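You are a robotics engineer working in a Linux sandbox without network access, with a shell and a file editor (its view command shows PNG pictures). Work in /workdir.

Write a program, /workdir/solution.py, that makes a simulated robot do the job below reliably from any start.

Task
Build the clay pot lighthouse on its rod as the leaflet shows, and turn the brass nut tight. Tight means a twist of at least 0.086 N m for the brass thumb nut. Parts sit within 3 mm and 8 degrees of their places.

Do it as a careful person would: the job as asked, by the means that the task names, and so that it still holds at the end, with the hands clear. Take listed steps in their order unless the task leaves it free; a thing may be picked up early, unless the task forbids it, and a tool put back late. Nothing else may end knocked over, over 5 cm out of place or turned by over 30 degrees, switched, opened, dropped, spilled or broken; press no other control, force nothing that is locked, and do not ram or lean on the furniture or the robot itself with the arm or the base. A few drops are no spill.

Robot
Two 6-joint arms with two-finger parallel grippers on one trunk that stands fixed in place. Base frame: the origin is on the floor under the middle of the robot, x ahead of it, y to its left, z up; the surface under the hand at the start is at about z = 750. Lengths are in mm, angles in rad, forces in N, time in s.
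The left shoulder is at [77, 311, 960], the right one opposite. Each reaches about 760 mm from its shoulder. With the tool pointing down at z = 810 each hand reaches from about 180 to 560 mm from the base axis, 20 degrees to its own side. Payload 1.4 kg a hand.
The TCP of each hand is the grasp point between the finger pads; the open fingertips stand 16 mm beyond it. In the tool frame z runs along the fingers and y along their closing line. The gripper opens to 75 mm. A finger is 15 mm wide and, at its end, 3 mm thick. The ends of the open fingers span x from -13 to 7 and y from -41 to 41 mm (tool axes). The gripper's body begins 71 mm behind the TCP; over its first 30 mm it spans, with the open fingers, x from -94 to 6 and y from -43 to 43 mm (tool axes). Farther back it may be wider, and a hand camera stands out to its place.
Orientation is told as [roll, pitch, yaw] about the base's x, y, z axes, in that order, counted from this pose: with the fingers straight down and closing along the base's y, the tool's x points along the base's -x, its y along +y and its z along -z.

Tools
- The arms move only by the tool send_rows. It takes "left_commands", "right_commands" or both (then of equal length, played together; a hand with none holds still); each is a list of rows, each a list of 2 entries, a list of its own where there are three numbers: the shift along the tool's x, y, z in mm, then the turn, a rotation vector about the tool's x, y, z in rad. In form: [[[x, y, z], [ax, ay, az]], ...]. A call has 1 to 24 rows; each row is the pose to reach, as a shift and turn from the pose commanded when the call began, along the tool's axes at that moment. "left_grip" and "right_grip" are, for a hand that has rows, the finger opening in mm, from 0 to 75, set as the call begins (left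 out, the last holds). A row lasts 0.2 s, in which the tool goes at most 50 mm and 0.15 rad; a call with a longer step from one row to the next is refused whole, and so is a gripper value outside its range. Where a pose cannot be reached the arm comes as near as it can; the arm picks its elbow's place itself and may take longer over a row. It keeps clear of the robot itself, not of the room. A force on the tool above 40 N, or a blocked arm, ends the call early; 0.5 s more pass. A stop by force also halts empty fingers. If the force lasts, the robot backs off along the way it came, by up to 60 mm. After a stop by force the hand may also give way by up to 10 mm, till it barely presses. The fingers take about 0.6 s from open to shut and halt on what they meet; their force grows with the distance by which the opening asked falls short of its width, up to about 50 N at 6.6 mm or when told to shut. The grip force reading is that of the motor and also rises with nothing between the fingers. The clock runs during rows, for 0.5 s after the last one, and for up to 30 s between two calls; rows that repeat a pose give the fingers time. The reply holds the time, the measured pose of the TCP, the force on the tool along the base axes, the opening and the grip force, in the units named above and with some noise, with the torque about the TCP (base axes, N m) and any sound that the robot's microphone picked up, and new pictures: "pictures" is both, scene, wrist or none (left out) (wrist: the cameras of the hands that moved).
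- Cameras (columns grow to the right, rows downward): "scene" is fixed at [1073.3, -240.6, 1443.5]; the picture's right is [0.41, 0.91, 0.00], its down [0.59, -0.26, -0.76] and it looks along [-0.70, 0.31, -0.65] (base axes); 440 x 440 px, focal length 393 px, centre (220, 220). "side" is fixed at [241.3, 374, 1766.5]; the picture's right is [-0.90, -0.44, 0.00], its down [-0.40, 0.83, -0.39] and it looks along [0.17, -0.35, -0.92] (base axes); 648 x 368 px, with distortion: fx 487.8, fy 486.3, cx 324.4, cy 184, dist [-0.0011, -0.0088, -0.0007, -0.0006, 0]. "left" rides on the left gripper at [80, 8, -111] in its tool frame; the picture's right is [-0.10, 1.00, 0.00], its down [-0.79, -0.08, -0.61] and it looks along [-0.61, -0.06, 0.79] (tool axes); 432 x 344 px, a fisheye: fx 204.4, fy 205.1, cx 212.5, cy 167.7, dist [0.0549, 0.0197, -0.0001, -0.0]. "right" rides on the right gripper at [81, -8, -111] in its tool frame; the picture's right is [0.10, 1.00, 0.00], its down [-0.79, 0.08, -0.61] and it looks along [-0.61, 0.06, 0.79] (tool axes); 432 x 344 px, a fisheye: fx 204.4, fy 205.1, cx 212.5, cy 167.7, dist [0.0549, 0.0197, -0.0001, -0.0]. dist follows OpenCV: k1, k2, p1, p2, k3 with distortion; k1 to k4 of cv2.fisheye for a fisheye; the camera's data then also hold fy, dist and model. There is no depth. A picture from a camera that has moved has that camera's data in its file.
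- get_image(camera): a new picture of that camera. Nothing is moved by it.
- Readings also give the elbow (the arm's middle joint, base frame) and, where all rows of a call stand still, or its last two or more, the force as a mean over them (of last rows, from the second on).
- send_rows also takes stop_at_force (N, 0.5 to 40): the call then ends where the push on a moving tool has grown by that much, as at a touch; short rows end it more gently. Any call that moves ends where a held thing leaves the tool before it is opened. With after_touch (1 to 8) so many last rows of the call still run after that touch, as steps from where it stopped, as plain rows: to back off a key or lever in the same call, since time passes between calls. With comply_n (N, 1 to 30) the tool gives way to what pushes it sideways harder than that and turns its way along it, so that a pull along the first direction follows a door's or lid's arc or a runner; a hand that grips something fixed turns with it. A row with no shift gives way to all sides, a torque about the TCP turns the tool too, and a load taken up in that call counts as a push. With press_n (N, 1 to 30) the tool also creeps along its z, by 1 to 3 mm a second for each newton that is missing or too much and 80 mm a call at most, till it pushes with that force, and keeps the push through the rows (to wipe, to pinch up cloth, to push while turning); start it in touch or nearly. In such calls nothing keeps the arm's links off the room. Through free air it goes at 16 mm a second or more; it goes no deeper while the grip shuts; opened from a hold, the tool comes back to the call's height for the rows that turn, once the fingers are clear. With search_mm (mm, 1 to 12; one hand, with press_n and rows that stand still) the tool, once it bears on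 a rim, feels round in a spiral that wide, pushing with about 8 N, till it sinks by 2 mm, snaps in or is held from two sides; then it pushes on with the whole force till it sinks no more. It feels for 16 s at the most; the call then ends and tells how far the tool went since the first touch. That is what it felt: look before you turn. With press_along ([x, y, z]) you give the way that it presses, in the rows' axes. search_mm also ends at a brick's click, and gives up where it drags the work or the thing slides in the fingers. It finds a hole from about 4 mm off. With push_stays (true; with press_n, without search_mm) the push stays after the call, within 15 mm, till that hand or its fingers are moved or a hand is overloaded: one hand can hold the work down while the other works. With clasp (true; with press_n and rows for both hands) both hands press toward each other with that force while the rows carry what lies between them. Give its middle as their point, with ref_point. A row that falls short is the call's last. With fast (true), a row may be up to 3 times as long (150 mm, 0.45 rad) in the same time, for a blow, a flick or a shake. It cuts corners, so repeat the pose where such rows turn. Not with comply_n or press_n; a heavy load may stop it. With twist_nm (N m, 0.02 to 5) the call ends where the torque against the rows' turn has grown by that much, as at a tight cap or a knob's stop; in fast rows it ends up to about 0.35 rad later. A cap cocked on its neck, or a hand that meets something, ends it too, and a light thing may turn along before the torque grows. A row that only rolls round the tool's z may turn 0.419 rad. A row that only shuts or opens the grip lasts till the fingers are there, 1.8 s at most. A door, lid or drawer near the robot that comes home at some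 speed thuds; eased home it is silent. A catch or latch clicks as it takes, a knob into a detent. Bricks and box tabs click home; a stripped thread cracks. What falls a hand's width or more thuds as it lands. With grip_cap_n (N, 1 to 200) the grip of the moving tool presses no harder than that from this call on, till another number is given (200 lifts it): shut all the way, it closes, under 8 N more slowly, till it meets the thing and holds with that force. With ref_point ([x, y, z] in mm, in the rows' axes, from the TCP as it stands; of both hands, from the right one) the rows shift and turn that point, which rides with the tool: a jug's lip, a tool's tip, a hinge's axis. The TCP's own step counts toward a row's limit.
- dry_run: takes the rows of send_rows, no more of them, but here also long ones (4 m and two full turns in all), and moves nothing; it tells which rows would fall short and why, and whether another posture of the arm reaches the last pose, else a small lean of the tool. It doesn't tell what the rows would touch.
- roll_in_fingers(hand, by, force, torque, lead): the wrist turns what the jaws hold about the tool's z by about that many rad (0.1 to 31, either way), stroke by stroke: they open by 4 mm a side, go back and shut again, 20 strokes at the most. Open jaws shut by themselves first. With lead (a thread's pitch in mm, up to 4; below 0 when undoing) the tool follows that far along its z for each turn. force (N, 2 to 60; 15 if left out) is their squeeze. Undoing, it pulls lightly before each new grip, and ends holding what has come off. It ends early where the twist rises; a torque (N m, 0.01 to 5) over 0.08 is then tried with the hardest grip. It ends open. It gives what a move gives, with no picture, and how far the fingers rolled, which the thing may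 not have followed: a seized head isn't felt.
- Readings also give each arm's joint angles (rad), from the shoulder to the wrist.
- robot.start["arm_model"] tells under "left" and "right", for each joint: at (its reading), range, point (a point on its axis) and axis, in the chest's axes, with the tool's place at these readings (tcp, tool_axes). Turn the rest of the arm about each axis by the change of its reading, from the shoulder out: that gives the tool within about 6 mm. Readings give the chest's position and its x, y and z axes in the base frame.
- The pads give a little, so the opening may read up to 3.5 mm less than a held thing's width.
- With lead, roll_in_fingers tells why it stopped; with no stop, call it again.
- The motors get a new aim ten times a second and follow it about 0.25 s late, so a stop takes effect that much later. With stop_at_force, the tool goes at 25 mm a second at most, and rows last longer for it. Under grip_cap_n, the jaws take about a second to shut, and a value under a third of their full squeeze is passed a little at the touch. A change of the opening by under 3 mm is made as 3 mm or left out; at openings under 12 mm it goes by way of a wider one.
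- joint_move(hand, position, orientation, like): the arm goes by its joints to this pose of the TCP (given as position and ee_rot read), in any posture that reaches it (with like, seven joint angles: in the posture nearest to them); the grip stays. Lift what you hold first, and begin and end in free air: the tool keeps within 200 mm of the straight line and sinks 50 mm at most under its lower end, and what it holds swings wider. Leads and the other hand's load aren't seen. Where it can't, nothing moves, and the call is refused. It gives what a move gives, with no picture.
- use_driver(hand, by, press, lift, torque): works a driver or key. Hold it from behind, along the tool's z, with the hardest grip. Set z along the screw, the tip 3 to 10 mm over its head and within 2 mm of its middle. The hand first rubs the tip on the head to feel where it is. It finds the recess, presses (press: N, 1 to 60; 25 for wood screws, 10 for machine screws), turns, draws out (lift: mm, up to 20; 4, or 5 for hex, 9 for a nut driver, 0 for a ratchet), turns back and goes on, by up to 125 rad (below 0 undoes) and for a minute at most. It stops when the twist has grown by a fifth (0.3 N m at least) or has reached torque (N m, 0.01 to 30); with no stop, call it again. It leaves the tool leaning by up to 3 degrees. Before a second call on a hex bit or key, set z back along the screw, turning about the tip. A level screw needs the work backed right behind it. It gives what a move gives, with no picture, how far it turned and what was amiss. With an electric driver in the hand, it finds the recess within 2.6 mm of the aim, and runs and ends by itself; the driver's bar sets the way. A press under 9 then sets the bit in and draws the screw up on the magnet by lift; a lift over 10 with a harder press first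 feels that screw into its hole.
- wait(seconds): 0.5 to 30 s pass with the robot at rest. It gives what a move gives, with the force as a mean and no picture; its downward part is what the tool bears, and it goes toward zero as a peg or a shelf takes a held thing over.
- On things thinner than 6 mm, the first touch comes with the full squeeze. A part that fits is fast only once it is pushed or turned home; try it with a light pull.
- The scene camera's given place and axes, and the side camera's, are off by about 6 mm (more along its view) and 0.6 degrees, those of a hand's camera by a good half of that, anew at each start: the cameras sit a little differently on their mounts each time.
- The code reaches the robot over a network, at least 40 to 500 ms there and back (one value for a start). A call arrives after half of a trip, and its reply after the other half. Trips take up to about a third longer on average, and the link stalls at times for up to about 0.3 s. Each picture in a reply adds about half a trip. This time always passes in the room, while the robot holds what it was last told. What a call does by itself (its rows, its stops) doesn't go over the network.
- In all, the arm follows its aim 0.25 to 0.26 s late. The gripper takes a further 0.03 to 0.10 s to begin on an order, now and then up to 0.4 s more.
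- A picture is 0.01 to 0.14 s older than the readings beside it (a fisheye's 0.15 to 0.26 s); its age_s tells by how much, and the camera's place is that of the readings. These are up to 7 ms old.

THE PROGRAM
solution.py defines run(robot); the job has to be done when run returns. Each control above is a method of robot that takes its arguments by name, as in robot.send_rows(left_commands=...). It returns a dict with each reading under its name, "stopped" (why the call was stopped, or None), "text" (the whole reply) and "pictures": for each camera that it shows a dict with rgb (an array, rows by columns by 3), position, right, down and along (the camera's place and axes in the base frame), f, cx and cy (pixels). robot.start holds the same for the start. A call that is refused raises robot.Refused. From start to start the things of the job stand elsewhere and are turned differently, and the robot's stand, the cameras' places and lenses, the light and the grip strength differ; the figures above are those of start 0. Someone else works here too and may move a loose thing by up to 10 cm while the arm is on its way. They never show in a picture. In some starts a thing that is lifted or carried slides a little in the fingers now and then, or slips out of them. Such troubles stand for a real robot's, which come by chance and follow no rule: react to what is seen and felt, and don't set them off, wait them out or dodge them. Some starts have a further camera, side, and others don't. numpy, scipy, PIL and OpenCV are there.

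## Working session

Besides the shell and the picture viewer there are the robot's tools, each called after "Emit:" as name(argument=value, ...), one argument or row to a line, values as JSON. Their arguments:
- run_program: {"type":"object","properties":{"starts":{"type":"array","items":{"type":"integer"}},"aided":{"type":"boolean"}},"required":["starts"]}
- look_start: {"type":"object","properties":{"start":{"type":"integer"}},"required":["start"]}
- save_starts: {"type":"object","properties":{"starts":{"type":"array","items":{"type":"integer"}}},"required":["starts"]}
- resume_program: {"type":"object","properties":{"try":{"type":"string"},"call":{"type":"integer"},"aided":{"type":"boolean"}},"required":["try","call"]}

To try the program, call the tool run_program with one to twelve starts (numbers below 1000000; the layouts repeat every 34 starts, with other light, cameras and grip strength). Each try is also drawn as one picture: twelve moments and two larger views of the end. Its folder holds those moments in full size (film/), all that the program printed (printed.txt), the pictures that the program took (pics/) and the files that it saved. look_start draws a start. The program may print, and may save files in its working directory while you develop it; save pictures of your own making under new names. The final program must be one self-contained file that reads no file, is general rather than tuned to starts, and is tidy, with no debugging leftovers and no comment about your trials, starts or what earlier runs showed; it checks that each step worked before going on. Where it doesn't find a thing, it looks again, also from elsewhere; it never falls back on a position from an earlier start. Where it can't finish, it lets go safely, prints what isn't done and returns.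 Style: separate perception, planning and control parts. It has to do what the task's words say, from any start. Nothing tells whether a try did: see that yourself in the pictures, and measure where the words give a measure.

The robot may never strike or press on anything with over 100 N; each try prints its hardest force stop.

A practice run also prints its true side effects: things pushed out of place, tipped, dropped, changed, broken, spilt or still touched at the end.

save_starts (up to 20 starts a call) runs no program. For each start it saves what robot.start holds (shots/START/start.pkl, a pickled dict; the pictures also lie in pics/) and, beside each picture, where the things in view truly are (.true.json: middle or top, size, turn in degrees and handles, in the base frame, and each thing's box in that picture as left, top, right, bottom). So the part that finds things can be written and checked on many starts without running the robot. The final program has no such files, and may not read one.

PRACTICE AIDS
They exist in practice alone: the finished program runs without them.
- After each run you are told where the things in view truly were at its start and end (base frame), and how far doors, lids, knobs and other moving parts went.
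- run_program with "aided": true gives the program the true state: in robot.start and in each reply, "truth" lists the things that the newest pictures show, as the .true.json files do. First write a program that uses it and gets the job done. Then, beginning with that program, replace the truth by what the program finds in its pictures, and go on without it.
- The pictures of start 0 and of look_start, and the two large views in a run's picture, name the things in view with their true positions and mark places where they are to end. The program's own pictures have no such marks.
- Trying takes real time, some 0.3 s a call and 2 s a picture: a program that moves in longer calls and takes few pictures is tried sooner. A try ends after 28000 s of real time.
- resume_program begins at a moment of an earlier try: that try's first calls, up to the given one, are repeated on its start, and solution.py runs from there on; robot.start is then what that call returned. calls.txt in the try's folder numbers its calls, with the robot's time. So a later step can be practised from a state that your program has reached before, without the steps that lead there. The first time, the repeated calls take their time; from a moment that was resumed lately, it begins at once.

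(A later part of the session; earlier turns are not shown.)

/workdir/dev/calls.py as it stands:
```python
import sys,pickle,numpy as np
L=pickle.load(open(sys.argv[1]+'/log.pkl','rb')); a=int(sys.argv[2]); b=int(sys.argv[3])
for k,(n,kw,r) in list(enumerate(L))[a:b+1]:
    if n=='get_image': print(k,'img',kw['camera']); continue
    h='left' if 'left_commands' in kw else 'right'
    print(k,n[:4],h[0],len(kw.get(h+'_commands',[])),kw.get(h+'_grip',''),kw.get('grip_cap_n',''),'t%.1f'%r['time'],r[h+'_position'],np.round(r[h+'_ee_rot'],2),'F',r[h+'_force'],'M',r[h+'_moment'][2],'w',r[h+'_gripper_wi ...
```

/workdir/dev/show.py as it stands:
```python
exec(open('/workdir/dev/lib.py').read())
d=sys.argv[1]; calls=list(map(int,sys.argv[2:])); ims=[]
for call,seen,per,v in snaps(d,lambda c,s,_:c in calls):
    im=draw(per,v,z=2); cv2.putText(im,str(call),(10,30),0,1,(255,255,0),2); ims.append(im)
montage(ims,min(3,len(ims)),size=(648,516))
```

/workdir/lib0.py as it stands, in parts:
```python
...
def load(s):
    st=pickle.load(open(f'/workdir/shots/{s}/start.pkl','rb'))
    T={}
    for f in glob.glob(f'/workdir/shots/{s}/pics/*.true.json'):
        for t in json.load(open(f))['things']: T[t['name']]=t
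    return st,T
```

Emit:
run_program(
  starts=[171,174,178,179,181,182,184,185,193,194,198,202],
)

```text
start 171: the program ran to its end; ended at 688 s after 503 calls; force stops 0; side effects: none; picture: runs/040_start171/film.png
truly, at the start (base frame, mm): lighthouse base middle [388.0, 32.0, 866.0], turned 82.0 degrees; large pot middle [472.0, 307.0, 789.0], turned 37.0 degrees; long spacer middle [277.0, 163.0, 779.0], turned -131.0 degrees; medium pot middle [450.0, -322.0, 784.0], turned 142.0 degrees; short spacer middle [201.0, -290.0, 775.0], turned -162.0 degrees; small pot middle [342.0, 189.0, 779.0], turned 124.0 degrees; railed gallery middle [266.0, -18.0, 767.0], turned -30.0 degrees; lantern middle [274.0, -147.0, 772.0], turned -117.0 degrees; lantern roof middle [363.0, -288.0, 768.0], turned 81.0 degrees; brass thumb nut middle [264.0, -84.0, 768.0], turned 71.0 degrees; green project board middle [363.0, -32.0, 754.0], turned -90.0 degrees; pot lighthouse leaflet middle [658.0, -118.0, 883.0], turned -92.0 degrees; statice sprig middle [491.0, 399.0, 793.0], turned 180.0 degrees
truly, at the end (base frame, mm): lighthouse base middle [397.0, 43.0, 866.0], turned -49.0 degrees; large pot middle [397.0, 42.0, 805.0], turned 160.0 degrees; long spacer middle [396.0, 43.0, 855.0], turned 85.0 degrees; medium pot middle [397.0, 43.0, 855.0], turned 21.0 degrees; short spacer middle [396.0, 43.0, 895.0], turned -23.0 degrees; small pot middle [396.0, 43.0, 895.0], turned -27.0 degrees; railed gallery middle [397.0, 43.0, 922.0], turned 155.0 degrees; lantern middle [396.0, 43.0, 932.0], turned 58.0 degrees; lantern roof middle [397.0, 43.0, 954.0], turned -113.0 degrees; brass thumb nut middle [397.0, 43.0, 972.0], turned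 132.0 degrees; statice sprig middle [491.0, 399.0, 793.0], turned 180.0 degrees; grey marker cap middle [543.0, 464.0, 845.0], turned -116.0 degrees; bunny tail middle [504.0, 423.0, 799.0], turned 180.0 degrees; small cotton boll middle [487.0, 409.0, 788.0], turned 180.0 degrees; straw flower middle [520.0, 404.0, 799.0], turned 180.0 degrees; seed head middle [506.0, 396.0, 794.0], turned 180.0 degrees
side camera left out
The lighthouse is built and its nut is tight.

start 174: the program ran to its end; ended at 778 s after 530 calls; force stops 0; side effects: none; picture: runs/040_start174/film.png
truly, at the start (base frame, mm): lighthouse base middle [436.0, -163.0, 866.0], turned 58.0 degrees; large pot middle [652.0, 359.0, 789.0], turned 96.0 degrees; long spacer middle [333.0, -26.0, 770.0], turned -166.0 degrees; medium pot middle [580.0, 42.0, 784.0], turned -22.0 degrees; short spacer middle [476.0, 163.0, 775.0], turned 8.0 degrees; small pot middle [381.0, 215.0, 779.0], turned -30.0 degrees; railed gallery middle [429.0, 77.0, 767.0], turned -76.0 degrees; lantern middle [618.0, 169.0, 772.0], turned -17.0 degrees; lantern roof middle [668.0, -11.0, 768.0], turned -153.0 degrees; brass thumb nut middle [413.0, -41.0, 768.0], turned -76.0 degrees; green project board middle [517.0, 58.0, 754.0], turned -90.0 degrees; statice sprig middle [641.0, 499.0, 793.0], turned 180.0 degrees; small cotton boll middle [637.0, 509.0, 788.0], turned 180.0 degrees; bunny tail middle [654.0, 523.0, 799.0], turned 180.0 degrees; seed head middle [656.0, 496.0, 794.0], turned 180.0 degrees; cotton boll middle [648.0, 537.0, 791.0], turned 180.0 degrees
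truly, at the end (base frame, mm): lighthouse base middle [426.0, -155.0, 866.0], turned -45.0 degrees; large pot middle [427.0, -156.0, 805.0], turned -105.0 degrees; medium pot middle [426.0, -156.0, 855.0], turned -81.0 degrees; short spacer middle [426.0, -155.0, 895.0], turned -156.0 degrees; small pot middle [426.0, -155.0, 895.0], turned 173.0 degrees; railed gallery middle [426.0, -155.0, 922.0], turned -174.0 degrees; lantern middle [426.0, -155.0, 932.0], turned -160.0 degrees; lantern roof middle [426.0, -155.0, 954.0], turned 110.0 degrees; brass thumb nut middle [426.0, -155.0, 972.0], turned -5.0 degrees; statice sprig middle [641.0, 499.0, 793.0], turned 180.0 degrees; small cotton boll middle [637.0, 509.0, 788.0], turned 180.0 degrees; seed head middle [656.0, 496.0, 794.0], turned 180.0 degrees; bunny tail middle [654.0, 523.0, 799.0], turned 180.0 degrees; straw flower middle [670.0, 504.0, 799.0], turned 180.0 degrees; cotton boll middle [648.0, 537.0, 791.0], turned 180.0 degrees; berry sprig middle [678.0, 515.0, 795.0], turned 180.0 degrees
The lighthouse is built and its nut is tight.

start 178: the program ran to its end; ended at 812 s after 552 calls; force stops 0; side effects: none; picture: runs/040_start178/film.png
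truly, at the start (base frame, mm): lighthouse base middle [464.0, -103.0, 866.0], turned 95.0 degrees; large pot middle [275.0, 124.0, 789.0], turned 104.0 degrees; long spacer middle [406.0, 318.0, 779.0], turned -140.0 degrees; medium pot middle [216.0, -138.0, 784.0], turned -16.0 degrees; short spacer middle [242.0, -72.0, 775.0], turned 10.0 degrees; small pot middle [405.0, 213.0, 779.0], turned -22.0 degrees; railed gallery middle [328.0, -153.0, 767.0], turned -40.0 degrees; lantern middle [213.0, 412.0, 772.0], turned 138.0 degrees; lantern roof middle [444.0, 43.0, 768.0], turned 39.0 degrees; brass thumb nut middle [262.0, 235.0, 768.0], turned -21.0 degrees; green project board middle [355.0, 155.0, 754.0], turned -88.0 degrees; pot lighthouse leaflet middle [652.0, 80.0, 883.0], turned -90.0 degrees
truly, at the end (base frame, mm): lighthouse base middle [456.0, -105.0, 866.0], turned -9.0 degrees; large pot middle [457.0, -105.0, 805.0], turned -60.0 degrees; long spacer middle [457.0, -105.0, 855.0], turned 44.0 degrees; medium pot middle [457.0, -105.0, 855.0], turned -68.0 degrees; short spacer middle [456.0, -105.0, 895.0], turned -100.0 degrees; small pot middle [456.0, -105.0, 894.0], turned -160.0 degrees; railed gallery middle [456.0, -105.0, 922.0], turned -151.0 degrees; lantern middle [456.0, -105.0, 932.0], turned -117.0 degrees; lantern roof middle [457.0, -106.0, 954.0], turned 58.0 degrees; brass thumb nut middle [456.0, -105.0, 972.0], turned -6.0 degrees; statice sprig middle [491.0, 599.0, 793.0], turned 180.0 degrees; straw flower middle [521.0, 604.0, 799.0], turned 180.0 degrees; green project board middle [355.0, 155.0, 754.0], turned -88.0 degrees; bunny tail middle [504.0, 623.0, 799.0], turned 180.0 degrees; mint marker cap middle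 [557.0, 648.0, 842.0], turned -126.0 degrees; dried flower pot middle [513.0, 612.0, 770.0], turned 180.0 degrees
side camera left out
The lighthouse is built and its nut is tight.

start 179: the program ran to its end; ended at 953 s after 617 calls; force stops 0; side effects: none; picture: runs/040_start179/film.png
truly, at the start (base frame, mm): lighthouse base middle [499.0, 66.0, 866.0], turned -105.0 degrees; large pot middle [566.0, 370.0, 789.0], turned 17.0 degrees; long spacer middle [318.0, -89.0, 779.0], turned -114.0 degrees; medium pot middle [555.0, -161.0, 784.0], turned 136.0 degrees; short spacer middle [381.0, 27.0, 775.0], turned 5.0 degrees; small pot middle [359.0, 267.0, 779.0], turned 88.0 degrees; railed gallery middle [559.0, -268.0, 767.0], turned 150.0 degrees; lantern middle [445.0, 417.0, 763.0], turned 1.0 degrees; lantern roof middle [616.0, 155.0, 768.0], turned -107.0 degrees; brass thumb nut middle [334.0, 67.0, 768.0], turned 115.0 degrees; green project board middle [465.0, 40.0, 754.0], turned -90.0 degrees
truly, at the end (base frame, mm): lighthouse base middle [499.0, 78.0, 866.0], turned 173.0 degrees; large pot middle [500.0, 79.0, 805.0], turned -156.0 degrees; long spacer middle [499.0, 78.0, 855.0], turned 125.0 degrees; medium pot middle [499.0, 79.0, 855.0], turned 95.0 degrees; short spacer middle [500.0, 79.0, 895.0], turned -60.0 degrees; small pot middle [499.0, 79.0, 895.0], turned 3.0 degrees; railed gallery middle [499.0, 79.0, 922.0], turned 117.0 degrees; lantern middle [500.0, 79.0, 932.0], turned -3.0 degrees; lantern roof middle [499.0, 79.0, 954.0], turned 92.0 degrees; brass thumb nut middle [499.0, 78.0, 972.0], turned -96.0 degrees; statice sprig middle [591.0, 499.0, 793.0], turned 180.0 degrees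; small cotton boll middle [587.0, 509.0, 788.0], turned 180.0 degrees; seed head middle [606.0, 496.0, 794.0], turned 180.0 degrees; bunny tail middle [604.0, 523.0, 799.0], turned 180.0 degrees; straw flower middle [620.0, 504.0, 799.0], turned 180.0 degrees; cotton boll middle [598.0, 537.0, 791.0], turned 180.0 degrees
side camera left out
The lighthouse is built and its nut is tight.

start 181: the program ran to its end; ended at 817 s after 544 calls; force stops 0; side effects: none; picture: runs/040_start181/film.png
truly, at the start (base frame, mm): lighthouse base middle [457.0, 27.0, 866.0], turned 91.0 degrees; large pot middle [270.0, 262.0, 789.0], turned 89.0 degrees; long spacer middle [285.0, 20.0, 779.0], turned -172.0 degrees; medium pot middle [293.0, -58.0, 784.0], turned -43.0 degrees; short spacer middle [235.0, 176.0, 775.0], turned 85.0 degrees; small pot middle [384.0, 181.0, 779.0], turned 152.0 degrees; railed gallery middle [218.0, -222.0, 767.0], turned -16.0 degrees; lantern middle [351.0, 424.0, 763.0], turned 2.0 degrees; lantern roof middle [292.0, 76.0, 768.0], turned 115.0 degrees; brass thumb nut middle [215.0, -135.0, 768.0], turned 1.0 degrees; green project board middle [363.0, 53.0, 754.0], turned -89.0 degrees; pot lighthouse leaflet middle [662.0, 12.0, 883.0], turned -89.0 degrees; statice sprig middle [491.0, 499.0, 793.0], turned 180.0 degrees; seed head middle [506.0, 496.0, 794.0], turned 180.0 degrees
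truly, at the end (base frame, mm): lighthouse base middle [465.0, 36.0, 866.0], turned -38.0 degrees; large pot middle [465.0, 35.0, 805.0], turned -55.0 degrees; long spacer middle [465.0, 35.0, 855.0], turned 31.0 degrees; medium pot middle [465.0, 35.0, 855.0], turned -169.0 degrees; short spacer middle [465.0, 36.0, 895.0], turned -81.0 degrees; small pot middle [465.0, 36.0, 895.0], turned -68.0 degrees; railed gallery middle [465.0, 36.0, 922.0], turned -102.0 degrees; lantern middle [465.0, 36.0, 932.0], turned -12.0 degrees; lantern roof middle [465.0, 36.0, 954.0], turned -103.0 degrees; brass thumb nut middle [465.0, 36.0, 972.0], turned 160.0 degrees; statice sprig middle [491.0, 499.0, 793.0], turned 180.0 degrees; seed head middle [506.0, 496.0, 794.0], turned 180.0 degrees; straw flower middle [520.0, 504.0, 799.0], turned 180.0 degrees; small cotton boll middle [487.0, 509.0, 788.0], turned 180.0 degrees; bunny tail middle [504.0, 523.0, 799.0], turned 180.0 degrees; grey marker cap middle [543.0, 564.0, 845.0], turned -116.0 degrees
side camera left out
The lighthouse is built and its nut is tight.

start 182: the program ran to its end; ended at 869 s after 497 calls; force stops 0; side effects: none; picture: runs/040_start182/film.png
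truly, at the start (base frame, mm): lighthouse base middle [338.0, -7.0, 866.0], turned 69.0 degrees; large pot middle [343.0, 392.0, 789.0], turned -177.0 degrees; long spacer middle [274.0, 364.0, 779.0], turned -77.0 degrees; medium pot middle [234.0, -192.0, 784.0], turned -84.0 degrees; short spacer middle [202.0, -16.0, 775.0], turned 29.0 degrees; small pot middle [209.0, 308.0, 779.0], turned -148.0 degrees; railed gallery middle [437.0, -309.0, 765.0], turned 108.0 degrees; lantern middle [449.0, 0.0, 772.0], turned -16.0 degrees; lantern roof middle [519.0, -66.0, 768.0], turned 84.0 degrees; brass thumb nut middle [279.0, 167.0, 768.0], turned 41.0 degrees; green project board middle [369.0, 48.0, 754.0], turned -89.0 degrees; pot lighthouse leaflet middle [665.0, 0.0, 883.0], turned -90.0 degrees; statice sprig middle [491.0, 499.0, 793.0], turned 180.0 degrees; seed head middle [506.0, 496.0, 794.0], turned 180.0 degrees; small cotton boll middle [487.0, 509.0, 788.0], turned 180.0 degrees
truly, at the end (base frame, mm): lighthouse base middle [342.0, -7.0, 866.0], turned -28.0 degrees; large pot middle [342.0, -8.0, 805.0], turned -79.0 degrees; long spacer middle [342.0, -8.0, 855.0], turned 155.0 degrees; medium pot middle [341.0, -7.0, 855.0], turned -135.0 degrees; short spacer middle [342.0, -8.0, 895.0], turned -54.0 degrees; small pot middle [343.0, -7.0, 895.0], turned 176.0 degrees; railed gallery middle [342.0, -7.0, 922.0], turned 106.0 degrees; lantern middle [342.0, -7.0, 932.0], turned 156.0 degrees; lantern roof middle [342.0, -7.0, 954.0], turned 109.0 degrees; brass thumb nut middle [342.0, -7.0, 972.0], turned 78.0 degrees; statice sprig middle [491.0, 499.0, 793.0], turned 180.0 degrees; seed head middle [506.0, 496.0, 794.0], turned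 180.0 degrees; straw flower middle [520.0, 504.0, 799.0], turned 180.0 degrees; small cotton boll middle [487.0, 509.0, 788.0], turned 180.0 degrees; bunny tail middle [504.0, 523.0, 799.0], turned 180.0 degrees; mint marker cap middle [557.0, 548.0, 842.0], turned -126.0 degrees
The lighthouse is built and its nut is tight.

start 184: the program ran to its end; ended at 819 s after 560 calls; force stops 0; side effects: none; picture: runs/040_start184/film.png
truly, at the start (base frame, mm): lighthouse base middle [497.0, 117.0, 866.0], turned 116.0 degrees; large pot middle [425.0, 272.0, 789.0], turned 12.0 degrees; long spacer middle [338.0, 91.0, 779.0], turned -112.0 degrees; medium pot middle [265.0, 3.0, 784.0], turned -31.0 degrees; short spacer middle [583.0, -102.0, 775.0], turned -19.0 degrees; small pot middle [391.0, 383.0, 779.0], turned -142.0 degrees; railed gallery middle [414.0, -82.0, 767.0], turned -130.0 degrees; lantern middle [609.0, 317.0, 763.0], turned 88.0 degrees; lantern roof middle [354.0, -291.0, 768.0], turned 2.0 degrees; brass thumb nut middle [421.0, -252.0, 768.0], turned -174.0 degrees; green project board middle [415.0, 40.0, 754.0], turned -90.0 degrees; pot lighthouse leaflet middle [715.0, 0.0, 883.0], turned -90.0 degrees
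truly, at the end (base frame, mm): lighthouse base middle [497.0, 121.0, 866.0], turned -12.0 degrees; large pot middle [497.0, 121.0, 805.0], turned -102.0 degrees; medium pot middle [497.0, 122.0, 855.0], turned -159.0 degrees; small pot middle [498.0, 121.0, 895.0], turned -15.0 degrees; railed gallery middle [497.0, 121.0, 922.0], turned 71.0 degrees; lantern middle [497.0, 122.0, 932.0], turned 59.0 degrees; lantern roof middle [497.0, 121.0, 954.0], turned 140.0 degrees; brass thumb nut middle [497.0, 121.0, 972.0], turned -98.0 degrees; statice sprig middle [541.0, 499.0, 793.0], turned 180.0 degrees; seed head middle [556.0, 496.0, 794.0], turned 180.0 degrees; small cotton boll middle [537.0, 509.0, 788.0], turned 180.0 degrees; straw flower middle [570.0, 504.0, 799.0], turned 180.0 degrees; bunny tail middle [554.0, 523.0, 799.0], turned 180.0 degrees; cotton boll middle [548.0, 537.0, 791.0], turned 180.0 degrees; berry sprig middle [578.0, 515.0, 795.0], turned 180.0 degrees; grey marker cap middle [593.0, 564.0, 845.0], turned -116.0 degrees
The lighthouse is built and its nut is tight.

start 185: the program ran to its end; ended at 763 s after 504 calls; force stops 0; side effects: none; picture: runs/040_start185/film.png
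truly, at the start (base frame, mm): lighthouse base middle [490.0, 28.0, 866.0], turned 143.0 degrees; large pot middle [569.0, 345.0, 789.0], turned 143.0 degrees; long spacer middle [361.0, -17.0, 779.0], turned -138.0 degrees; medium pot middle [460.0, -129.0, 784.0], turned 146.0 degrees; short spacer middle [460.0, -246.0, 775.0], turned 148.0 degrees; small pot middle [572.0, 200.0, 779.0], turned -54.0 degrees; railed gallery middle [304.0, -153.0, 767.0], turned -14.0 degrees; lantern middle [475.0, 359.0, 772.0], turned -117.0 degrees; lantern roof middle [241.0, 57.0, 767.0], turned -74.0 degrees; brass thumb nut middle [443.0, 233.0, 768.0], turned 163.0 degrees; statice sprig middle [541.0, 549.0, 793.0], turned 180.0 degrees; green project board middle [415.0, 90.0, 754.0], turned -90.0 degrees; seed head middle [556.0, 546.0, 794.0], turned 180.0 degrees; bunny tail middle [554.0, 573.0, 799.0], turned 180.0 degrees; straw flower middle [570.0, 554.0, 799.0], turned 180.0 degrees; cotton boll middle [548.0, 587.0, 791.0], turned 180.0 degrees
truly, at the end (base frame, mm): lighthouse base middle [493.0, 36.0, 866.0], turned -32.0 degrees; large pot middle [494.0, 36.0, 805.0], turned -130.0 degrees; long spacer middle [493.0, 37.0, 855.0], turned 97.0 degrees; medium pot middle [494.0, 36.0, 855.0], turned -42.0 degrees; short spacer middle [493.0, 36.0, 895.0], turned 18.0 degrees; small pot middle [493.0, 35.0, 895.0], turned 33.0 degrees; railed gallery middle [493.0, 35.0, 923.0], turned 152.0 degrees; lantern middle [493.0, 35.0, 933.0], turned -70.0 degrees; lantern roof middle [493.0, 35.0, 954.0], turned -124.0 degrees; brass thumb nut middle [493.0, 36.0, 972.0], turned -168.0 degrees; statice sprig middle [541.0, 549.0, 793.0], turned 180.0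 degrees; seed head middle [556.0, 546.0, 794.0], turned 180.0 degrees; small cotton boll middle [537.0, 559.0, 788.0], turned 180.0 degrees; straw flower middle [570.0, 554.0, 799.0], turned 180.0 degrees; bunny tail middle [554.0, 573.0, 799.0], turned 180.0 degrees; berry sprig middle [578.0, 565.0, 795.0], turned 180.0 degrees
side camera left out
The lighthouse is built and its nut is tight.

start 193: the program ran to its end; ended at 719 s after 514 calls; force stops 0; side effects: none; picture: runs/040_start193/film.png
truly, at the start (base frame, mm): lighthouse base middle [439.0, 27.0, 866.0], turned 38.0 degrees; large pot middle [468.0, 244.0, 789.0], turned -47.0 degrees; long spacer middle [295.0, 134.0, 779.0], turned -32.0 degrees; medium pot middle [284.0, -45.0, 784.0], turned 3.0 degrees; short spacer middle [526.0, -256.0, 775.0], turned -139.0 degrees; small pot middle [331.0, 350.0, 777.0], turned -130.0 degrees; railed gallery middle [249.0, -168.0, 767.0], turned 42.0 degrees; lantern middle [217.0, 68.0, 763.0], turned 90.0 degrees; lantern roof middle [425.0, -304.0, 768.0], turned 165.0 degrees; brass thumb nut middle [570.0, -169.0, 768.0], turned -174.0 degrees; statice sprig middle [541.0, 449.0, 793.0], turned 180.0 degrees; bunny tail middle [554.0, 473.0, 799.0], turned 180.0 degrees; seed head middle [556.0, 446.0, 794.0], turned 180.0 degrees; cotton boll middle [548.0, 487.0, 791.0], turned 180.0 degrees; straw flower middle [570.0, 454.0, 799.0], turned 180.0 degrees; green project board middle [415.0, -10.0, 754.0], turned -90.0 degrees
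truly, at the end (base frame, mm): lighthouse base middle [448.0, 17.0, 866.0], turned 179.0 degrees; large pot middle [448.0, 17.0, 805.0], turned 102.0 degrees; long spacer middle [449.0, 17.0, 855.0], turned 99.0 degrees; medium pot middle [449.0, 17.0, 855.0], turned 170.0 degrees; short spacer middle [448.0, 18.0, 895.0], turned 69.0 degrees; small pot middle [448.0, 17.0, 895.0], turned -146.0 degrees; railed gallery middle [448.0, 18.0, 923.0], turned -179.0 degrees; lantern middle [448.0, 17.0, 932.0], turned 98.0 degrees; lantern roof middle [448.0, 18.0, 954.0], turned -52.0 degrees; brass thumb nut middle [448.0, 17.0, 972.0], turned -172.0 degrees; statice sprig middle [541.0, 449.0, 793.0], turned 180.0 degrees; small cotton boll middle [537.0, 459.0, 788.0], turned 180.0 degrees; seed head middle [556.0, 446.0, 794.0], turned 180.0 degrees; bunny tail middle [554.0, 473.0, 799.0], turned 180.0 degrees; straw flower middle [570.0, 454.0, 799.0], turned 180.0 degrees; grey marker cap middle [593.0, 514.0, 845.0], turned -116.0 degrees
The lighthouse is built and its nut is tight.

start 194: the program ran to its end; ended at 694 s after 512 calls; force stops 0; side effects: none; picture: runs/040_start194/film.png
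truly, at the start (base frame, mm): lighthouse base middle [474.0, 19.0, 866.0], turned 107.0 degrees; large pot middle [503.0, 293.0, 789.0], turned 0.0 degrees; long spacer middle [250.0, -23.0, 779.0], turned -49.0 degrees; medium pot middle [411.0, -302.0, 784.0], turned -124.0 degrees; short spacer middle [352.0, -75.0, 775.0], turned 104.0 degrees; small pot middle [185.0, 183.0, 777.0], turned 115.0 degrees; railed gallery middle [221.0, -226.0, 767.0], turned -140.0 degrees; lantern middle [324.0, 210.0, 772.0], turned 96.0 degrees; lantern roof middle [361.0, -130.0, 768.0], turned -113.0 degrees; brass thumb nut middle [339.0, -189.0, 768.0], turned 176.0 degrees; green project board middle [365.0, -10.0, 754.0], turned -90.0 degrees; pot lighthouse leaflet middle [665.0, -50.0, 883.0], turned -90.0 degrees
truly, at the end (base frame, mm): lighthouse base middle [476.0, 19.0, 866.0], turned -63.0 degrees; large pot middle [477.0, 19.0, 805.0], turned 93.0 degrees; long spacer middle [477.0, 19.0, 855.0], turned 160.0 degrees; medium pot middle [477.0, 19.0, 855.0], turned 83.0 degrees; short spacer middle [477.0, 19.0, 895.0], turned -53.0 degrees; small pot middle [477.0, 19.0, 895.0], turned -172.0 degrees; railed gallery middle [477.0, 19.0, 922.0], turned 94.0 degrees; lantern middle [477.0, 19.0, 932.0], turned -116.0 degrees; lantern roof middle [476.0, 19.0, 954.0], turned -75.0 degrees; brass thumb nut middle [476.0, 19.0, 972.0], turned -134.0 degrees; statice sprig middle [491.0, 449.0, 793.0], turned 180.0 degrees; seed head middle [506.0, 446.0, 794.0], turned 180.0 degrees; straw flower middle [520.0, 454.0, 799.0], turned -180.0 degrees; small cotton boll middle [487.0, 459.0, 788.0], turned 180.0 degrees; bunny tail middle [504.0, 473.0, 799.0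], turned -180.0 degrees; grey marker cap middle [543.0, 514.0, 845.0], turned -116.0 degrees
side camera left out
The lighthouse is built and its nut is tight.

start 198: the program ran to its end; ended at 801 s after 503 calls; force stops 0; side effects: none; picture: runs/040_start198/film.png
truly, at the start (base frame, mm): lighthouse base middle [418.0, -93.0, 866.0], turned 135.0 degrees; large pot middle [439.0, 369.0, 789.0], turned 99.0 degrees; long spacer middle [331.0, 242.0, 770.0], turned 128.0 degrees; medium pot middle [657.0, -40.0, 784.0], turned -13.0 degrees; short spacer middle [509.0, 167.0, 775.0], turned 33.0 degrees; small pot middle [509.0, 249.0, 779.0], turned -179.0 degrees; railed gallery middle [524.0, -233.0, 767.0], turned -35.0 degrees; lantern middle [724.0, 295.0, 763.0], turned -91.0 degrees; lantern roof middle [613.0, -168.0, 768.0], turned -106.0 degrees; brass thumb nut middle [328.0, 134.0, 759.0], turned 103.0 degrees; statice sprig middle [641.0, 549.0, 793.0], turned 180.0 degrees; small cotton boll middle [637.0, 559.0, 788.0], turned 180.0 degrees
truly, at the end (base frame, mm): lighthouse base middle [415.0, -88.0, 866.0], turned -24.0 degrees; large pot middle [415.0, -88.0, 805.0], turned -174.0 degrees; medium pot middle [415.0, -88.0, 855.0], turned 156.0 degrees; small pot middle [415.0, -87.0, 895.0], turned -78.0 degrees; railed gallery middle [415.0, -87.0, 923.0], turned -161.0 degrees; lantern middle [415.0, -87.0, 933.0], turned -161.0 degrees; lantern roof middle [415.0, -88.0, 955.0], turned 81.0 degrees; brass thumb nut middle [415.0, -88.0, 973.0], turned -150.0 degrees; statice sprig middle [641.0, 549.0, 793.0], turned 180.0 degrees; seed head middle [656.0, 546.0, 794.0], turned 180.0 degrees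; straw flower middle [670.0, 554.0, 799.0], turned 180.0 degrees; bunny tail middle [654.0, 573.0, 799.0], turned 180.0 degrees; cotton boll middle [648.0, 587.0, 791.0], turned 180.0 degrees
The lighthouse is built and its nut is tight.

start 202: the program ran to its end; ended at 568 s after 351 calls; force stops 0; side effects: none; picture: runs/040_start202/film.png
truly, at the start (base frame, mm): lighthouse base middle [456.0, -186.0, 866.0], turned -1.0 degrees; large pot middle [594.0, 370.0, 789.0], turned -75.0 degrees; long spacer middle [362.0, 214.0, 759.0], turned -90.0 degrees; medium pot middle [618.0, -230.0, 784.0], turned -32.0 degrees; short spacer middle [463.0, -11.0, 775.0], turned -155.0 degrees; small pot middle [470.0, 76.0, 779.0], turned 12.0 degrees; railed gallery middle [410.0, -42.0, 767.0], turned 92.0 degrees; lantern middle [594.0, 205.0, 772.0], turned -166.0 degrees; lantern roof middle [483.0, -84.0, 768.0], turned 88.0 degrees; brass thumb nut middle [760.0, 79.0, 760.0], turned 42.0 degrees
truly, at the end (base frame, mm): lighthouse base middle [455.0, -182.0, 866.0], turned -1.0 degrees; large pot middle [456.0, -181.0, 805.0], turned -158.0 degrees; medium pot middle [456.0, -182.0, 855.0], turned -16.0 degrees; small pot middle [455.0, -183.0, 895.0], turned 21.0 degrees; railed gallery middle [455.0, -183.0, 923.0], turned 100.0 degrees; lantern middle [455.0, -182.0, 933.0], turned 134.0 degrees; lantern roof middle [455.0, -183.0, 955.0], turned 111.0 degrees; brass thumb nut middle [760.0, 79.0, 760.0], turned 42.0 degrees; statice sprig middle [691.0, 549.0, 793.0], turned 180.0 degrees
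Not done: no hand can take the brass thumb nut where it is. Not on the rod: brass thumb nut. The nut is not tight.
```

```bash
cd /workdir && cat > dev/sum.sh <<'E'
#!/bin/sh
for d in runs/$1_*; do echo == $d; grep "TROUBLE\|found\| short \[\|slid\|relay True\|Traceback" $d/trace.txt | cut -c1-150; grep "nut down" $d/trace.txt | tail -1;  grep regrip $d/trace.txt | tail -1 | cut -c1-100; grep twist $d/trace.txt | tail -3 | cut -d' ' -f3- | tr '\n' ' '; grep -c regrip $d/trace.txt; done
E
sh dev/sum.sh 040
```

```text
== runs/040_start171
352/392 nut down [-0.8  0.1 -0.9] first turn 69.0
490/669 regrip [2.1 3.2 0.4] nut [ -0.7  -0.7 205.3] [True, True] base [396.6  37.9]
[0.   0.14] 14.2 [0.26 0.37] 14.4 [0.36 0.31] 11.5 20
== runs/040_start174
155/198 found {'short spacer': [[0.0, -0.0, 1.0], [459.1, 229.2, 759.0]]}
357/440 nut down [-1.6 -0.4 -0.7] first turn 38.0
521/761 regrip [-1.9  0.1  0.3] nut [  0.2  -0.4 205.7] [True, True] base [ 424.2 -160.2]
[0.04 0.13] 13.0 [0.4 0.4] 13.1 [0.27 0.34] 11.9 20
== runs/040_start178
36/62 TROUBLE the right arm stopped: stopped in row 4 (right hand): the held thing left the tool; the commanded pose is now the measured one
42/66 found {'large pot': [[0.0, 0.0, 1.0], [262.7, 124.3, 759.1]]}
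50/86 found {'large pot': [[0.0, 0.0, 1.0], [262.2, 123.4, 759.1]]}
264/333 grasp lantern left lean 12 cost 12.4 open 52 relay True at [209. 414. 787.] z [ 0.2 -0.1 -1. ]
287/371 found {'lantern': [[0.0, 0.0, 1.0], [378.0, 156.1, 758.9]]}
383/484 nut down [ 0.6  0.1 -1.5] first turn 38.0
542/794 regrip [ 0.8 -0.6 -2.5] nut [  0.2   0.1 205.2] [True, True] base [ 448.9 -106. ]
[0.16 0.24] 12.5 [0.39 0.36] 12.7 [0.31 0.3 ] 12.0 20
== runs/040_start179
288/402 short ['left hand out of reach, approached as far as the arm can: row 4 (row 4: the arm would meet the other arm; short by 6.0 mm and 0.0 rad)
289/403 TROUBLE the left arm fell short
296/416 found {'lantern roof': [[-0.0, 0.0, 1.0], [618.5, 153.9, 759.1]]}
381/502 found {'base': [[0.0, 0.0, 1.0], [492.2, 71.0, 759.2]]}
381/502 TROUBLE the base has moved
396/538 found {'brass thumb nut': [[-0.0, -0.0, 1.0], [373.3, -51.2, 759.1]]}
446/596 nut down [-1.1  0.3 -0.3] first turn 75.0
607/934 regrip [4.4 0.5 3.8] nut [ -0.3  -2.1 205.8] [True, True] base [491.5  76.1]
[0.17 0.29] 13.4 [0.27 0.44] 14.5 [0.3  0.44] 13.0 20
== runs/040_start181
261/339 TROUBLE the left arm stopped: stopped in row 19 (left hand): the held thing left the tool; the commanded pose is now the measured one
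267/343 found {'lantern': [[-0.0, 0.0, 1.0], [372.9, 196.6, 759.0]]}
274/359 found {'lantern': [[0.0, 0.0, 1.0], [373.0, 196.6, 758.9]]}
386/489 nut down [-1.1  1.  -1.1] first turn 69.0
530/795 regrip [4.3 1.4 0.8] nut [ -0.3  -0.7 205.1] [True, True] base [453.8  33.1]
[0.33 0.29] 12.7 [0.29 0.44] 13.4 [0.29 0.46] 13.2 20
== runs/040_start182
331/504 nut down [-1.3 -1.2 -0.9] first turn 38.0
489/851 regrip [-0.7 -1.  -0.4] nut [ -0.9  -0.7 205.7] [True, True] base [344.1 -10.6]
[0.1  0.11] 13.1 [0.22 0.26] 15.4 [0.31 0.46] 12.8 20
== runs/040_start184
254/306 grasp lantern left lean 112 cost 22.1 open 52 relay True at [608. 317. 771.] z [ 0.4  0.  -0.9]
285/353 found {'lantern': [[0.9, 0.5, 0.0], [376.8, -29.4, 771.6]]}
377/466 TROUBLE the fingers did not close on the brass thumb nut as they should
385/479 found {'brass thumb nut': [[-0.0, -0.0, 1.0], [502.2, -269.5, 759.2]]}
411/510 nut down [-0.7 -0.9 -2. ] first turn 38.0
548/799 regrip [0.2 0.2 3.1] nut [ -0.1   0.7 205.3] [True, True] base [495.4 122.7]
[0.07 0.3 ] 15.5 [0.23 0.45] 13.0 [0.35 0.25] 13.3 20
== runs/040_start185
344/434 nut down [-1.   0.5 -1.3] first turn 75.0
496/747 regrip [ 1.  -0.4 -0.9] nut [ -0.8  -0.2 205.2] [True, True] base [489.6  35.4]
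[0.18 0.18] 12.0 [0.31 0.46] 14.5 [0.24 0.41] 13.7 21
== runs/040_start193
346/395 nut down [ 0.4 -0.1 -1.3] first turn 38.0
502/699 regrip [ 2.1 -5.2 -0.5] nut [ -0.7   0.3 206.1] [True, True] base [446.2  20.7]
[0.15 0.38] 13.4 [0.42 0.27] 12.9 [0.13 0.23] 11.4 21
== runs/040_start194
346/377 nut down [-0.  -0.3 -1.5] first turn 44.0
504/679 regrip [ 0.1 -0.2 -1. ] nut [  1.   -0.2 204.8] [True, True] base [473.3  20.2]
[0.07 0.19] 12.0 [0.36 0.51] 13.6 [0.34 0.43] 11.1 23
== runs/040_start198
230/316 grasp lantern left lean 128 cost 29.0 open 52 relay True at [717. 300. 771.] z [ 0.6 -0.2 -0.7]
256/355 found {'lantern': [[-0.0, 1.0, -0.0], [434.6, 64.4, 771.6]]}
351/481 nut down [-0.6  0.4 -1.3] first turn 38.0
490/779 regrip [ 3.7  1.3 -0.8] nut [ -0.3  -1.5 205.5] [True, True] base [411.2 -87.3]
[0.18 0.37] 12.5 [0.19 0.26] 12.4 [0.03 0.16] 10.6 19
== runs/040_start202
317/480 found {'brass thumb nut': [[0.6, 0.0, -0.8], [756.1, 85.6, 767.1]]}
317/480 TROUBLE no hand can take the brass thumb nut where it is
325/501 found {'brass thumb nut': [[0.6, -0.0, -0.8], [755.8, 84.4, 767.5]]}
325/501 TROUBLE no hand can take the brass thumb nut where it is
333/522 found {'brass thumb nut': [[0.6, 0.0, -0.8], [755.5, 84.4, 767.7]]}
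333/522 TROUBLE no hand can take the brass thumb nut where it is
341/543 found {'brass thumb nut': [[0.6, -0.0, -0.8], [755.7, 84.3, 767.8]]}
341/543 TROUBLE no hand can take the brass thumb nut where it is
349/562 found {'brass thumb nut': [[0.6, 0.0, -0.8], [755.7, 84.4, 767.7]]}
349/562 TROUBLE no hand can take the brass thumb nut where it is
0
```

View /workdir/runs/040_start198/film.png

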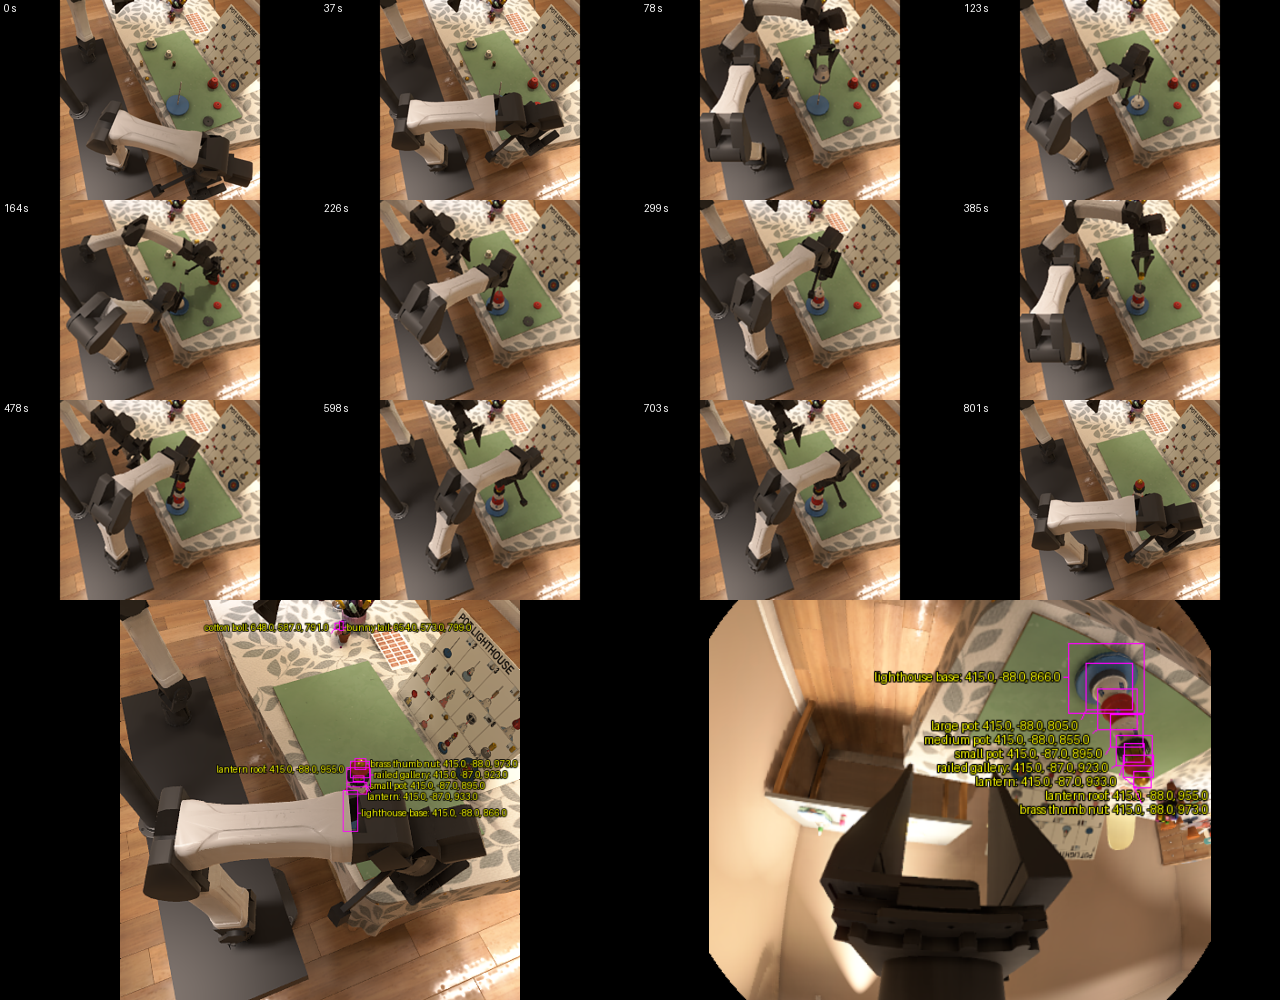

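```bash
cd /workdir && grep "twist\|free\|regrip" runs/040_start198/trace.txt | tail -22 | cut -c1-120; sed -n '/^28[0-9]\//p;/^27[0-9]\//p' runs/040_start179/trace.txt | cut -c1-220; sed -n '/^3[789][0-9]\//p' runs/040_start179/trace.txt | cut -c1-200
```

```text
402/585 regrip [ 1.   0.2 -1.9] nut [ -0.1  -0.7 209.1] [True, True] base [413.5 -93.8]
407/598 regrip [-0.5 -2.7 -2.5] nut [ -0.2  -0.9 208.7] [True, True] base [412.7 -96.1]
413/613 regrip [-2.3 -0.3 -1.8] nut [ -0.2  -0.9 208.5] [True, True] base [411.  -95.9]
421/629 regrip [1.1 1.1 0.2] nut [ -0.2  -0.9 208.2] [True, True] base [412.2 -94.4]
427/644 regrip [ 0.9 -0.3 -2.3] nut [ -0.3  -1.1 207.9] [True, True] base [412.3 -94.1]
433/658 regrip [ 0.8 -1.4 -1.9] nut [ -0.3  -1.3 207.6] [True, True] base [412.4 -95.3]
439/673 regrip [-0.  -0.2  0.8] nut [ -0.3  -1.3 207.1] [True, True] base [411.4 -95.6]
444/686 regrip [ 0.  -0.9 -1.4] nut [ -0.3  -1.4 206.7] [True, True] base [411.  -95.8]
449/700 regrip [-1.  -1.1 -0.5] nut [ -0.2  -1.5 206.5] [True, True] base [409.2 -96.4]
457/716 regrip [-0.4 -0.4 -2.9] nut [ -0.3  -1.6 206.1] [True, True] base [409.3 -96.4]
463/731 regrip [-1.9  4.8 -0.1] nut [ -0.2  -1.6 205.7] [True, True] base [407.  -91.9]
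475/756 free [[0.02, -0.03, 0.02, 0.04], [0.03, 0.02, 0.02, 0.02]]
478/760 regrip [2.2 1.8 0. ] nut [ -0.3  -1.6 205.4] [True, True] base [408.6 -89.5]
483/768 twist [0.   0.09] 14.7
484/770 twist [0.14 0.23] 14.7
485/771 twist [0.35 0.25] 12.9
486/773 twist [0.11 0.25] 12.6
490/779 regrip [ 3.7  1.3 -0.8] nut [ -0.3  -1.5 205.5] [True, True] base [411.2 -87.3]
496/787 twist [0.2  0.38] 14.2
497/789 twist [0.18 0.37] 12.5
498/791 twist [0.19 0.26] 12.4
499/792 twist [0.03 0.16] 10.6
276/387 past 10.1 [0.7, -0.2, 0.2]
278/387 rod 0.2
278/387 seen past [ 0.2 -1.8 10.4]
280/391 lowered [-0.5 -0.2 -7.7] short 7.5 [-0.2, 0.4, 0.7]
284/394 seat [-0.3  0.3 -0.4] [ 0.2 -0.2] [True, True] base [498.8  67.4]
284/394 grasp lantern roof left lean 36 cost 0.1 open 68 relay False at [618. 153. 779.] z [ 0.6 -0.2 -0.8]
287/399 confirm lantern roof merit 1.18 near 1.17 axis [ 0. -0.  1.] was [ 0. -0.  1.] off [-0.   0.  -0.8]
288/402 short ['left hand out of reach, approached as far as the arm can: row 4 (row 4: the arm would meet the other arm; short by 6.0 mm and 0.0 rad)']
289/403 TROUBLE the left arm fell short
371/502 align [ 6.4 -1.5  5.7] sd [0.53 0.48 0.36] [True, False] tilt [ 1.3 -0.2]
374/502 align [ 6.2 -1.5  5.7] sd [0.51 0.45 0.35] [True, False] tilt [ 0.4 -0.2]
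377/502 align [ 6.1 -1.6  5.7] sd [0.51 0.44 0.35] [True, False] tilt [ 0.2 -0.1]
381/502 offers [('base', [np.float64(1.1)])]
381/502 found {'base': [[0.0, 0.0, 1.0], [492.2, 71.0, 759.2]]}
381/502 TROUBLE the base has moved
386/517 set down brass thumb nut [[  0.    0.    1. ]
396/538 offers [('brass thu', [np.float64(-0.05), np.float64(-0.1), np.float64(1.0), np.float64(0.32), 0.0, np.float64(0.43), np.float64(0.53), np.float64(0.43)])]
396/538 found {'brass thumb nut': [[-0.0, -0.0, 1.0], [373.3, -51.2, 759.1]]}
396/538 grasp brass thumb nut left lean 40 cost 1.0 open 50 relay False at [373. -51. 777.] z [ 0.5 -0.5 -0.8]
399/545 confirm brass thumb nut merit 0.99 near 0.99 axis [-0. -0.  1.] was [-0. -0.  1.] off [-0.4  0.3 -0.1]
```

```bash
cd /workdir && sed -n '/^3[3456][0-9]\//p' runs/040_start179/trace.txt | cut -c1-200; python3 dev/calls.py runs/040_start179 340 383 | grep -v img
```

```text
333/460 seat [ 0.5 -1.2  0.9] [-0.6  1. ] [True, True] base [499.5  69.4]
333/460 grasp brass thumb nut left lean 36 cost 1.0 open 50 relay False at [335.  67. 779.] z [ 0.5 -0.4 -0.8]
337/468 confirm brass thumb nut merit 0.99 near 0.99 axis [-0. -0.  1.] was [-0.  0.  1.] off [ 0.1 -0.4 -0.9]
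339/471 at grasp [ 1.7 -0.7 -1.1] True
341/476 width 22.0 error [-1.1  1.5 -0.5]
342/477 width 21.6 error [-1.1  1.6 -0.6]
347/485 over rod [ 3.3 -0.1  5.5] hold [ 0.77  0.02  0.15 -0.01  0.01 -0.  ] ['base', 'brass', 'lante', 'raile']
354/491 align [ 3.9 -1.6  5.2] sd [0.58 0.59 0.42] [True, False] tilt [0.2 0.1]
357/491 align [ 3.8 -1.5  5.5] sd [0.56 0.52 0.38] [True, False] tilt [1.1 0.1]
360/491 align [ 4.  -1.4  5.6] sd [0.53 0.49 0.36] [True, False] tilt [1.2 0.3]
363/491 align [ 3.7 -1.3  5.7] sd [0.53 0.4  0.35] [True, False] tilt [1.5 0.1]
365/499 nut felt [ 2.5 -0.5 -0.5]
367/499 nut seen [ 3.5 -0.8 -0.8]
340 send l 1   t472.9 [334.3, 66.6, 774.1] [-0.04 -0.6  -0.61] F [-0.6, 0.4, -0.6] M 0.02 w 50.4 0.0  
341 send l 1 0 15 t475.9 [336.1, 65.1, 774.1] [-0.04 -0.61 -0.61] F [0.7, -0.8, 0.0] M 0.02 w 22.0 13.1  
342 send l 1 0 200 t477.4 [336.1, 65.0, 774.2] [-0.04 -0.61 -0.61] F [-0.1, 0.4, -0.1] M -0.02 w 21.6 49.4  
343 send l 4   t478.9 [334.2, 65.8, 815.3] [-0.04 -0.59 -0.62] F [0.0, -0.2, -1.6] M 0.01 w 21.6 49.2  
344 send l 11   t482.0 [497.4, 71.5, 1006.0] [-0.02 -0.58 -0.23] F [0.7, 0.0, 0.0] M -0.03 w 21.6 49.0  
345 send r 11 75.0  t485.1 [445.8, -92.9, 1010.9] [-0.02 -0.91  1.31] F [-1.7, -0.3, -1.5] M -0.01 w 74.5 0.0  
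348 send l 2   t487.4 [501.4, 70.5, 987.2] [-0.03 -0.58 -0.22] F [0.5, -0.1, 1.0] M 0.01 w 21.6 49.1  
349 send l 1   t488.3 [500.5, 71.4, 986.3] [-0.03 -0.58 -0.22] F [1.6, -1.1, -0.5] M 0.04 w 21.6 49.4  
350 send l 1   t489.3 [500.4, 71.0, 985.9] [-0.03 -0.58 -0.22] F [-0.9, -0.1, -1.6] M 0.0 w 21.6 48.4  
351 send l 1   t490.3 [498.0, 71.8, 986.2] [-0.03 -0.57 -0.22] F [0.3, 0.6, -1.9] M 0.01 w 21.6 49.3  
352 send l 1   t491.3 [497.3, 72.3, 985.9] [-0.02 -0.56 -0.22] F [-1.0, 0.1, -2.6] M -0.03 w 21.6 48.8  
365 send l 3   t499.0 [497.4, 72.1, 985.2] [-0.03 -0.56 -0.22] F [-0.3, 0.1, 2.6] M -0.01 w 21.6 49.1  
368 send l 2   t501.3 [494.0, 73.4, 985.5] [-0.02 -0.55 -0.23] F [-1.5, 0.9, -2.9] M 0.02 w 21.6 49.1  
369 send l 2   t502.5 [494.0, 72.9, 985.8] [-0.02 -0.55 -0.23] F [-1.2, 1.4, -1.1] M -0.03 w 21.6 48.5  
382 send l 1 0  t509.9 [494.0, 72.9, 985.8] [-0.02 -0.55 -0.23] F [-1.2, 0.5, -0.4] M 0.0 w 21.6 48.9  
383 send l 3   t511.3 [493.3, 73.2, 1001.3] [-0.   -0.53 -0.23] F [-0.3, 0.1, -0.8] M 0.02 w 21.6 49.2  
```

```bash
cd /workdir && python3 - <<'E'
import pickle,numpy as np
np.set_printoptions(precision=3,suppress=True,linewidth=200)
L=pickle.load(open('runs/040_start179/log.pkl','rb'))
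for i in (344,348,349,350,351,352,365,368,369,382,383):
    k,r=L[i][1],L[i][2]
    print(i,np.array(k['left_commands'])[-1].ravel(), r['left_position'], r['left_joint angles'], r['stopped'], [l for l in r['text'].split('\n') if ':' not in l[:24] or 'reach' in l or 'short' in l])
E
python3 dev/show.py runs/040_start179 346 347 353 354 370 371
```

```text
344 [-211.727   96.203  -84.15    -0.237    0.012   -0.323] [497.4, 71.5, 1006.0] [0.504, 0.517, 0.0, 1.127, 0.923, 1.696, 0.229] None ["left joints allow a turn about the tool's z of: [2.269, -1.745]"]
348 [10.494 -0.396 19.352  0.015  0.008 -0.009] [501.4, 70.5, 987.2] [0.499, 0.524, 0.0, 1.192, 0.855, 1.691, 0.234] None ["left joints allow a turn about the tool's z of: [2.269, -1.745]"]
349 [-0.146  0.313 -2.703 -0.     0.    -0.   ] [500.5, 71.4, 986.3] [0.499, 0.524, 0.0, 1.196, 0.855, 1.693, 0.236] None ["left joints allow a turn about the tool's z of: [2.269, -1.745]"]
350 [-1.148 -0.203 -2.786 -0.     0.    -0.   ] [500.4, 71.0, 985.9] [0.501, 0.524, 0.0, 1.194, 0.855, 1.693, 0.236] None ["left joints allow a turn about the tool's z of: [2.269, -1.745]"]
351 [-1.309  0.063 -3.03  -0.     0.    -0.   ] [498.0, 71.8, 986.2] [0.501, 0.524, 0.0, 1.19, 0.869, 1.693, 0.236] None ["left joints allow a turn about the tool's z of: [2.269, -1.745]"]
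352 [-2.758 -0.103 -1.859 -0.     0.    -0.   ] [497.3, 72.3, 985.9] [0.499, 0.532, 0.0, 1.173, 0.892, 1.691, 0.236] None ["left joints allow a turn about the tool's z of: [2.269, -1.745]"]
365 [11.192  0.964 10.781 -0.009  0.017  0.005] [497.4, 72.1, 985.2] [0.501, 0.524, 0.0, 1.194, 0.871, 1.691, 0.236] None ["left joints allow a turn about the tool's z of: [2.269, -1.745]"]
368 [-4.622 -0.645 -7.946 -0.001  0.004  0.002] [494.0, 73.4, 985.5] [0.501, 0.527, 0.0, 1.18, 0.899, 1.693, 0.236] None ["left joints allow a turn about the tool's z of: [2.269, -1.745]"]
369 [-7.587  0.024 -0.84  -0.004 -0.045  0.005] [494.0, 72.9, 985.8] [0.503, 0.522, 0.0, 1.189, 0.888, 1.693, 0.234] None ["left joints allow a turn about the tool's z of: [2.269, -1.745]"]
382 [ 0.  0.  0.  0.  0. -0.] [494.0, 72.9, 985.8] [0.503, 0.522, 0.0, 1.189, 0.888, 1.695, 0.234] None ["left joints allow a turn about the tool's z of: [2.269, -1.745]"]
383 [ -0.513   1.088 -14.826  -0.009   0.056   0.004] [493.3, 73.2, 1001.3] [0.506, 0.56, 0.0, 1.061, 1.007, 1.702, 0.236] None ["left joints allow a turn about the tool's z of: [2.269, -1.745]"]
```

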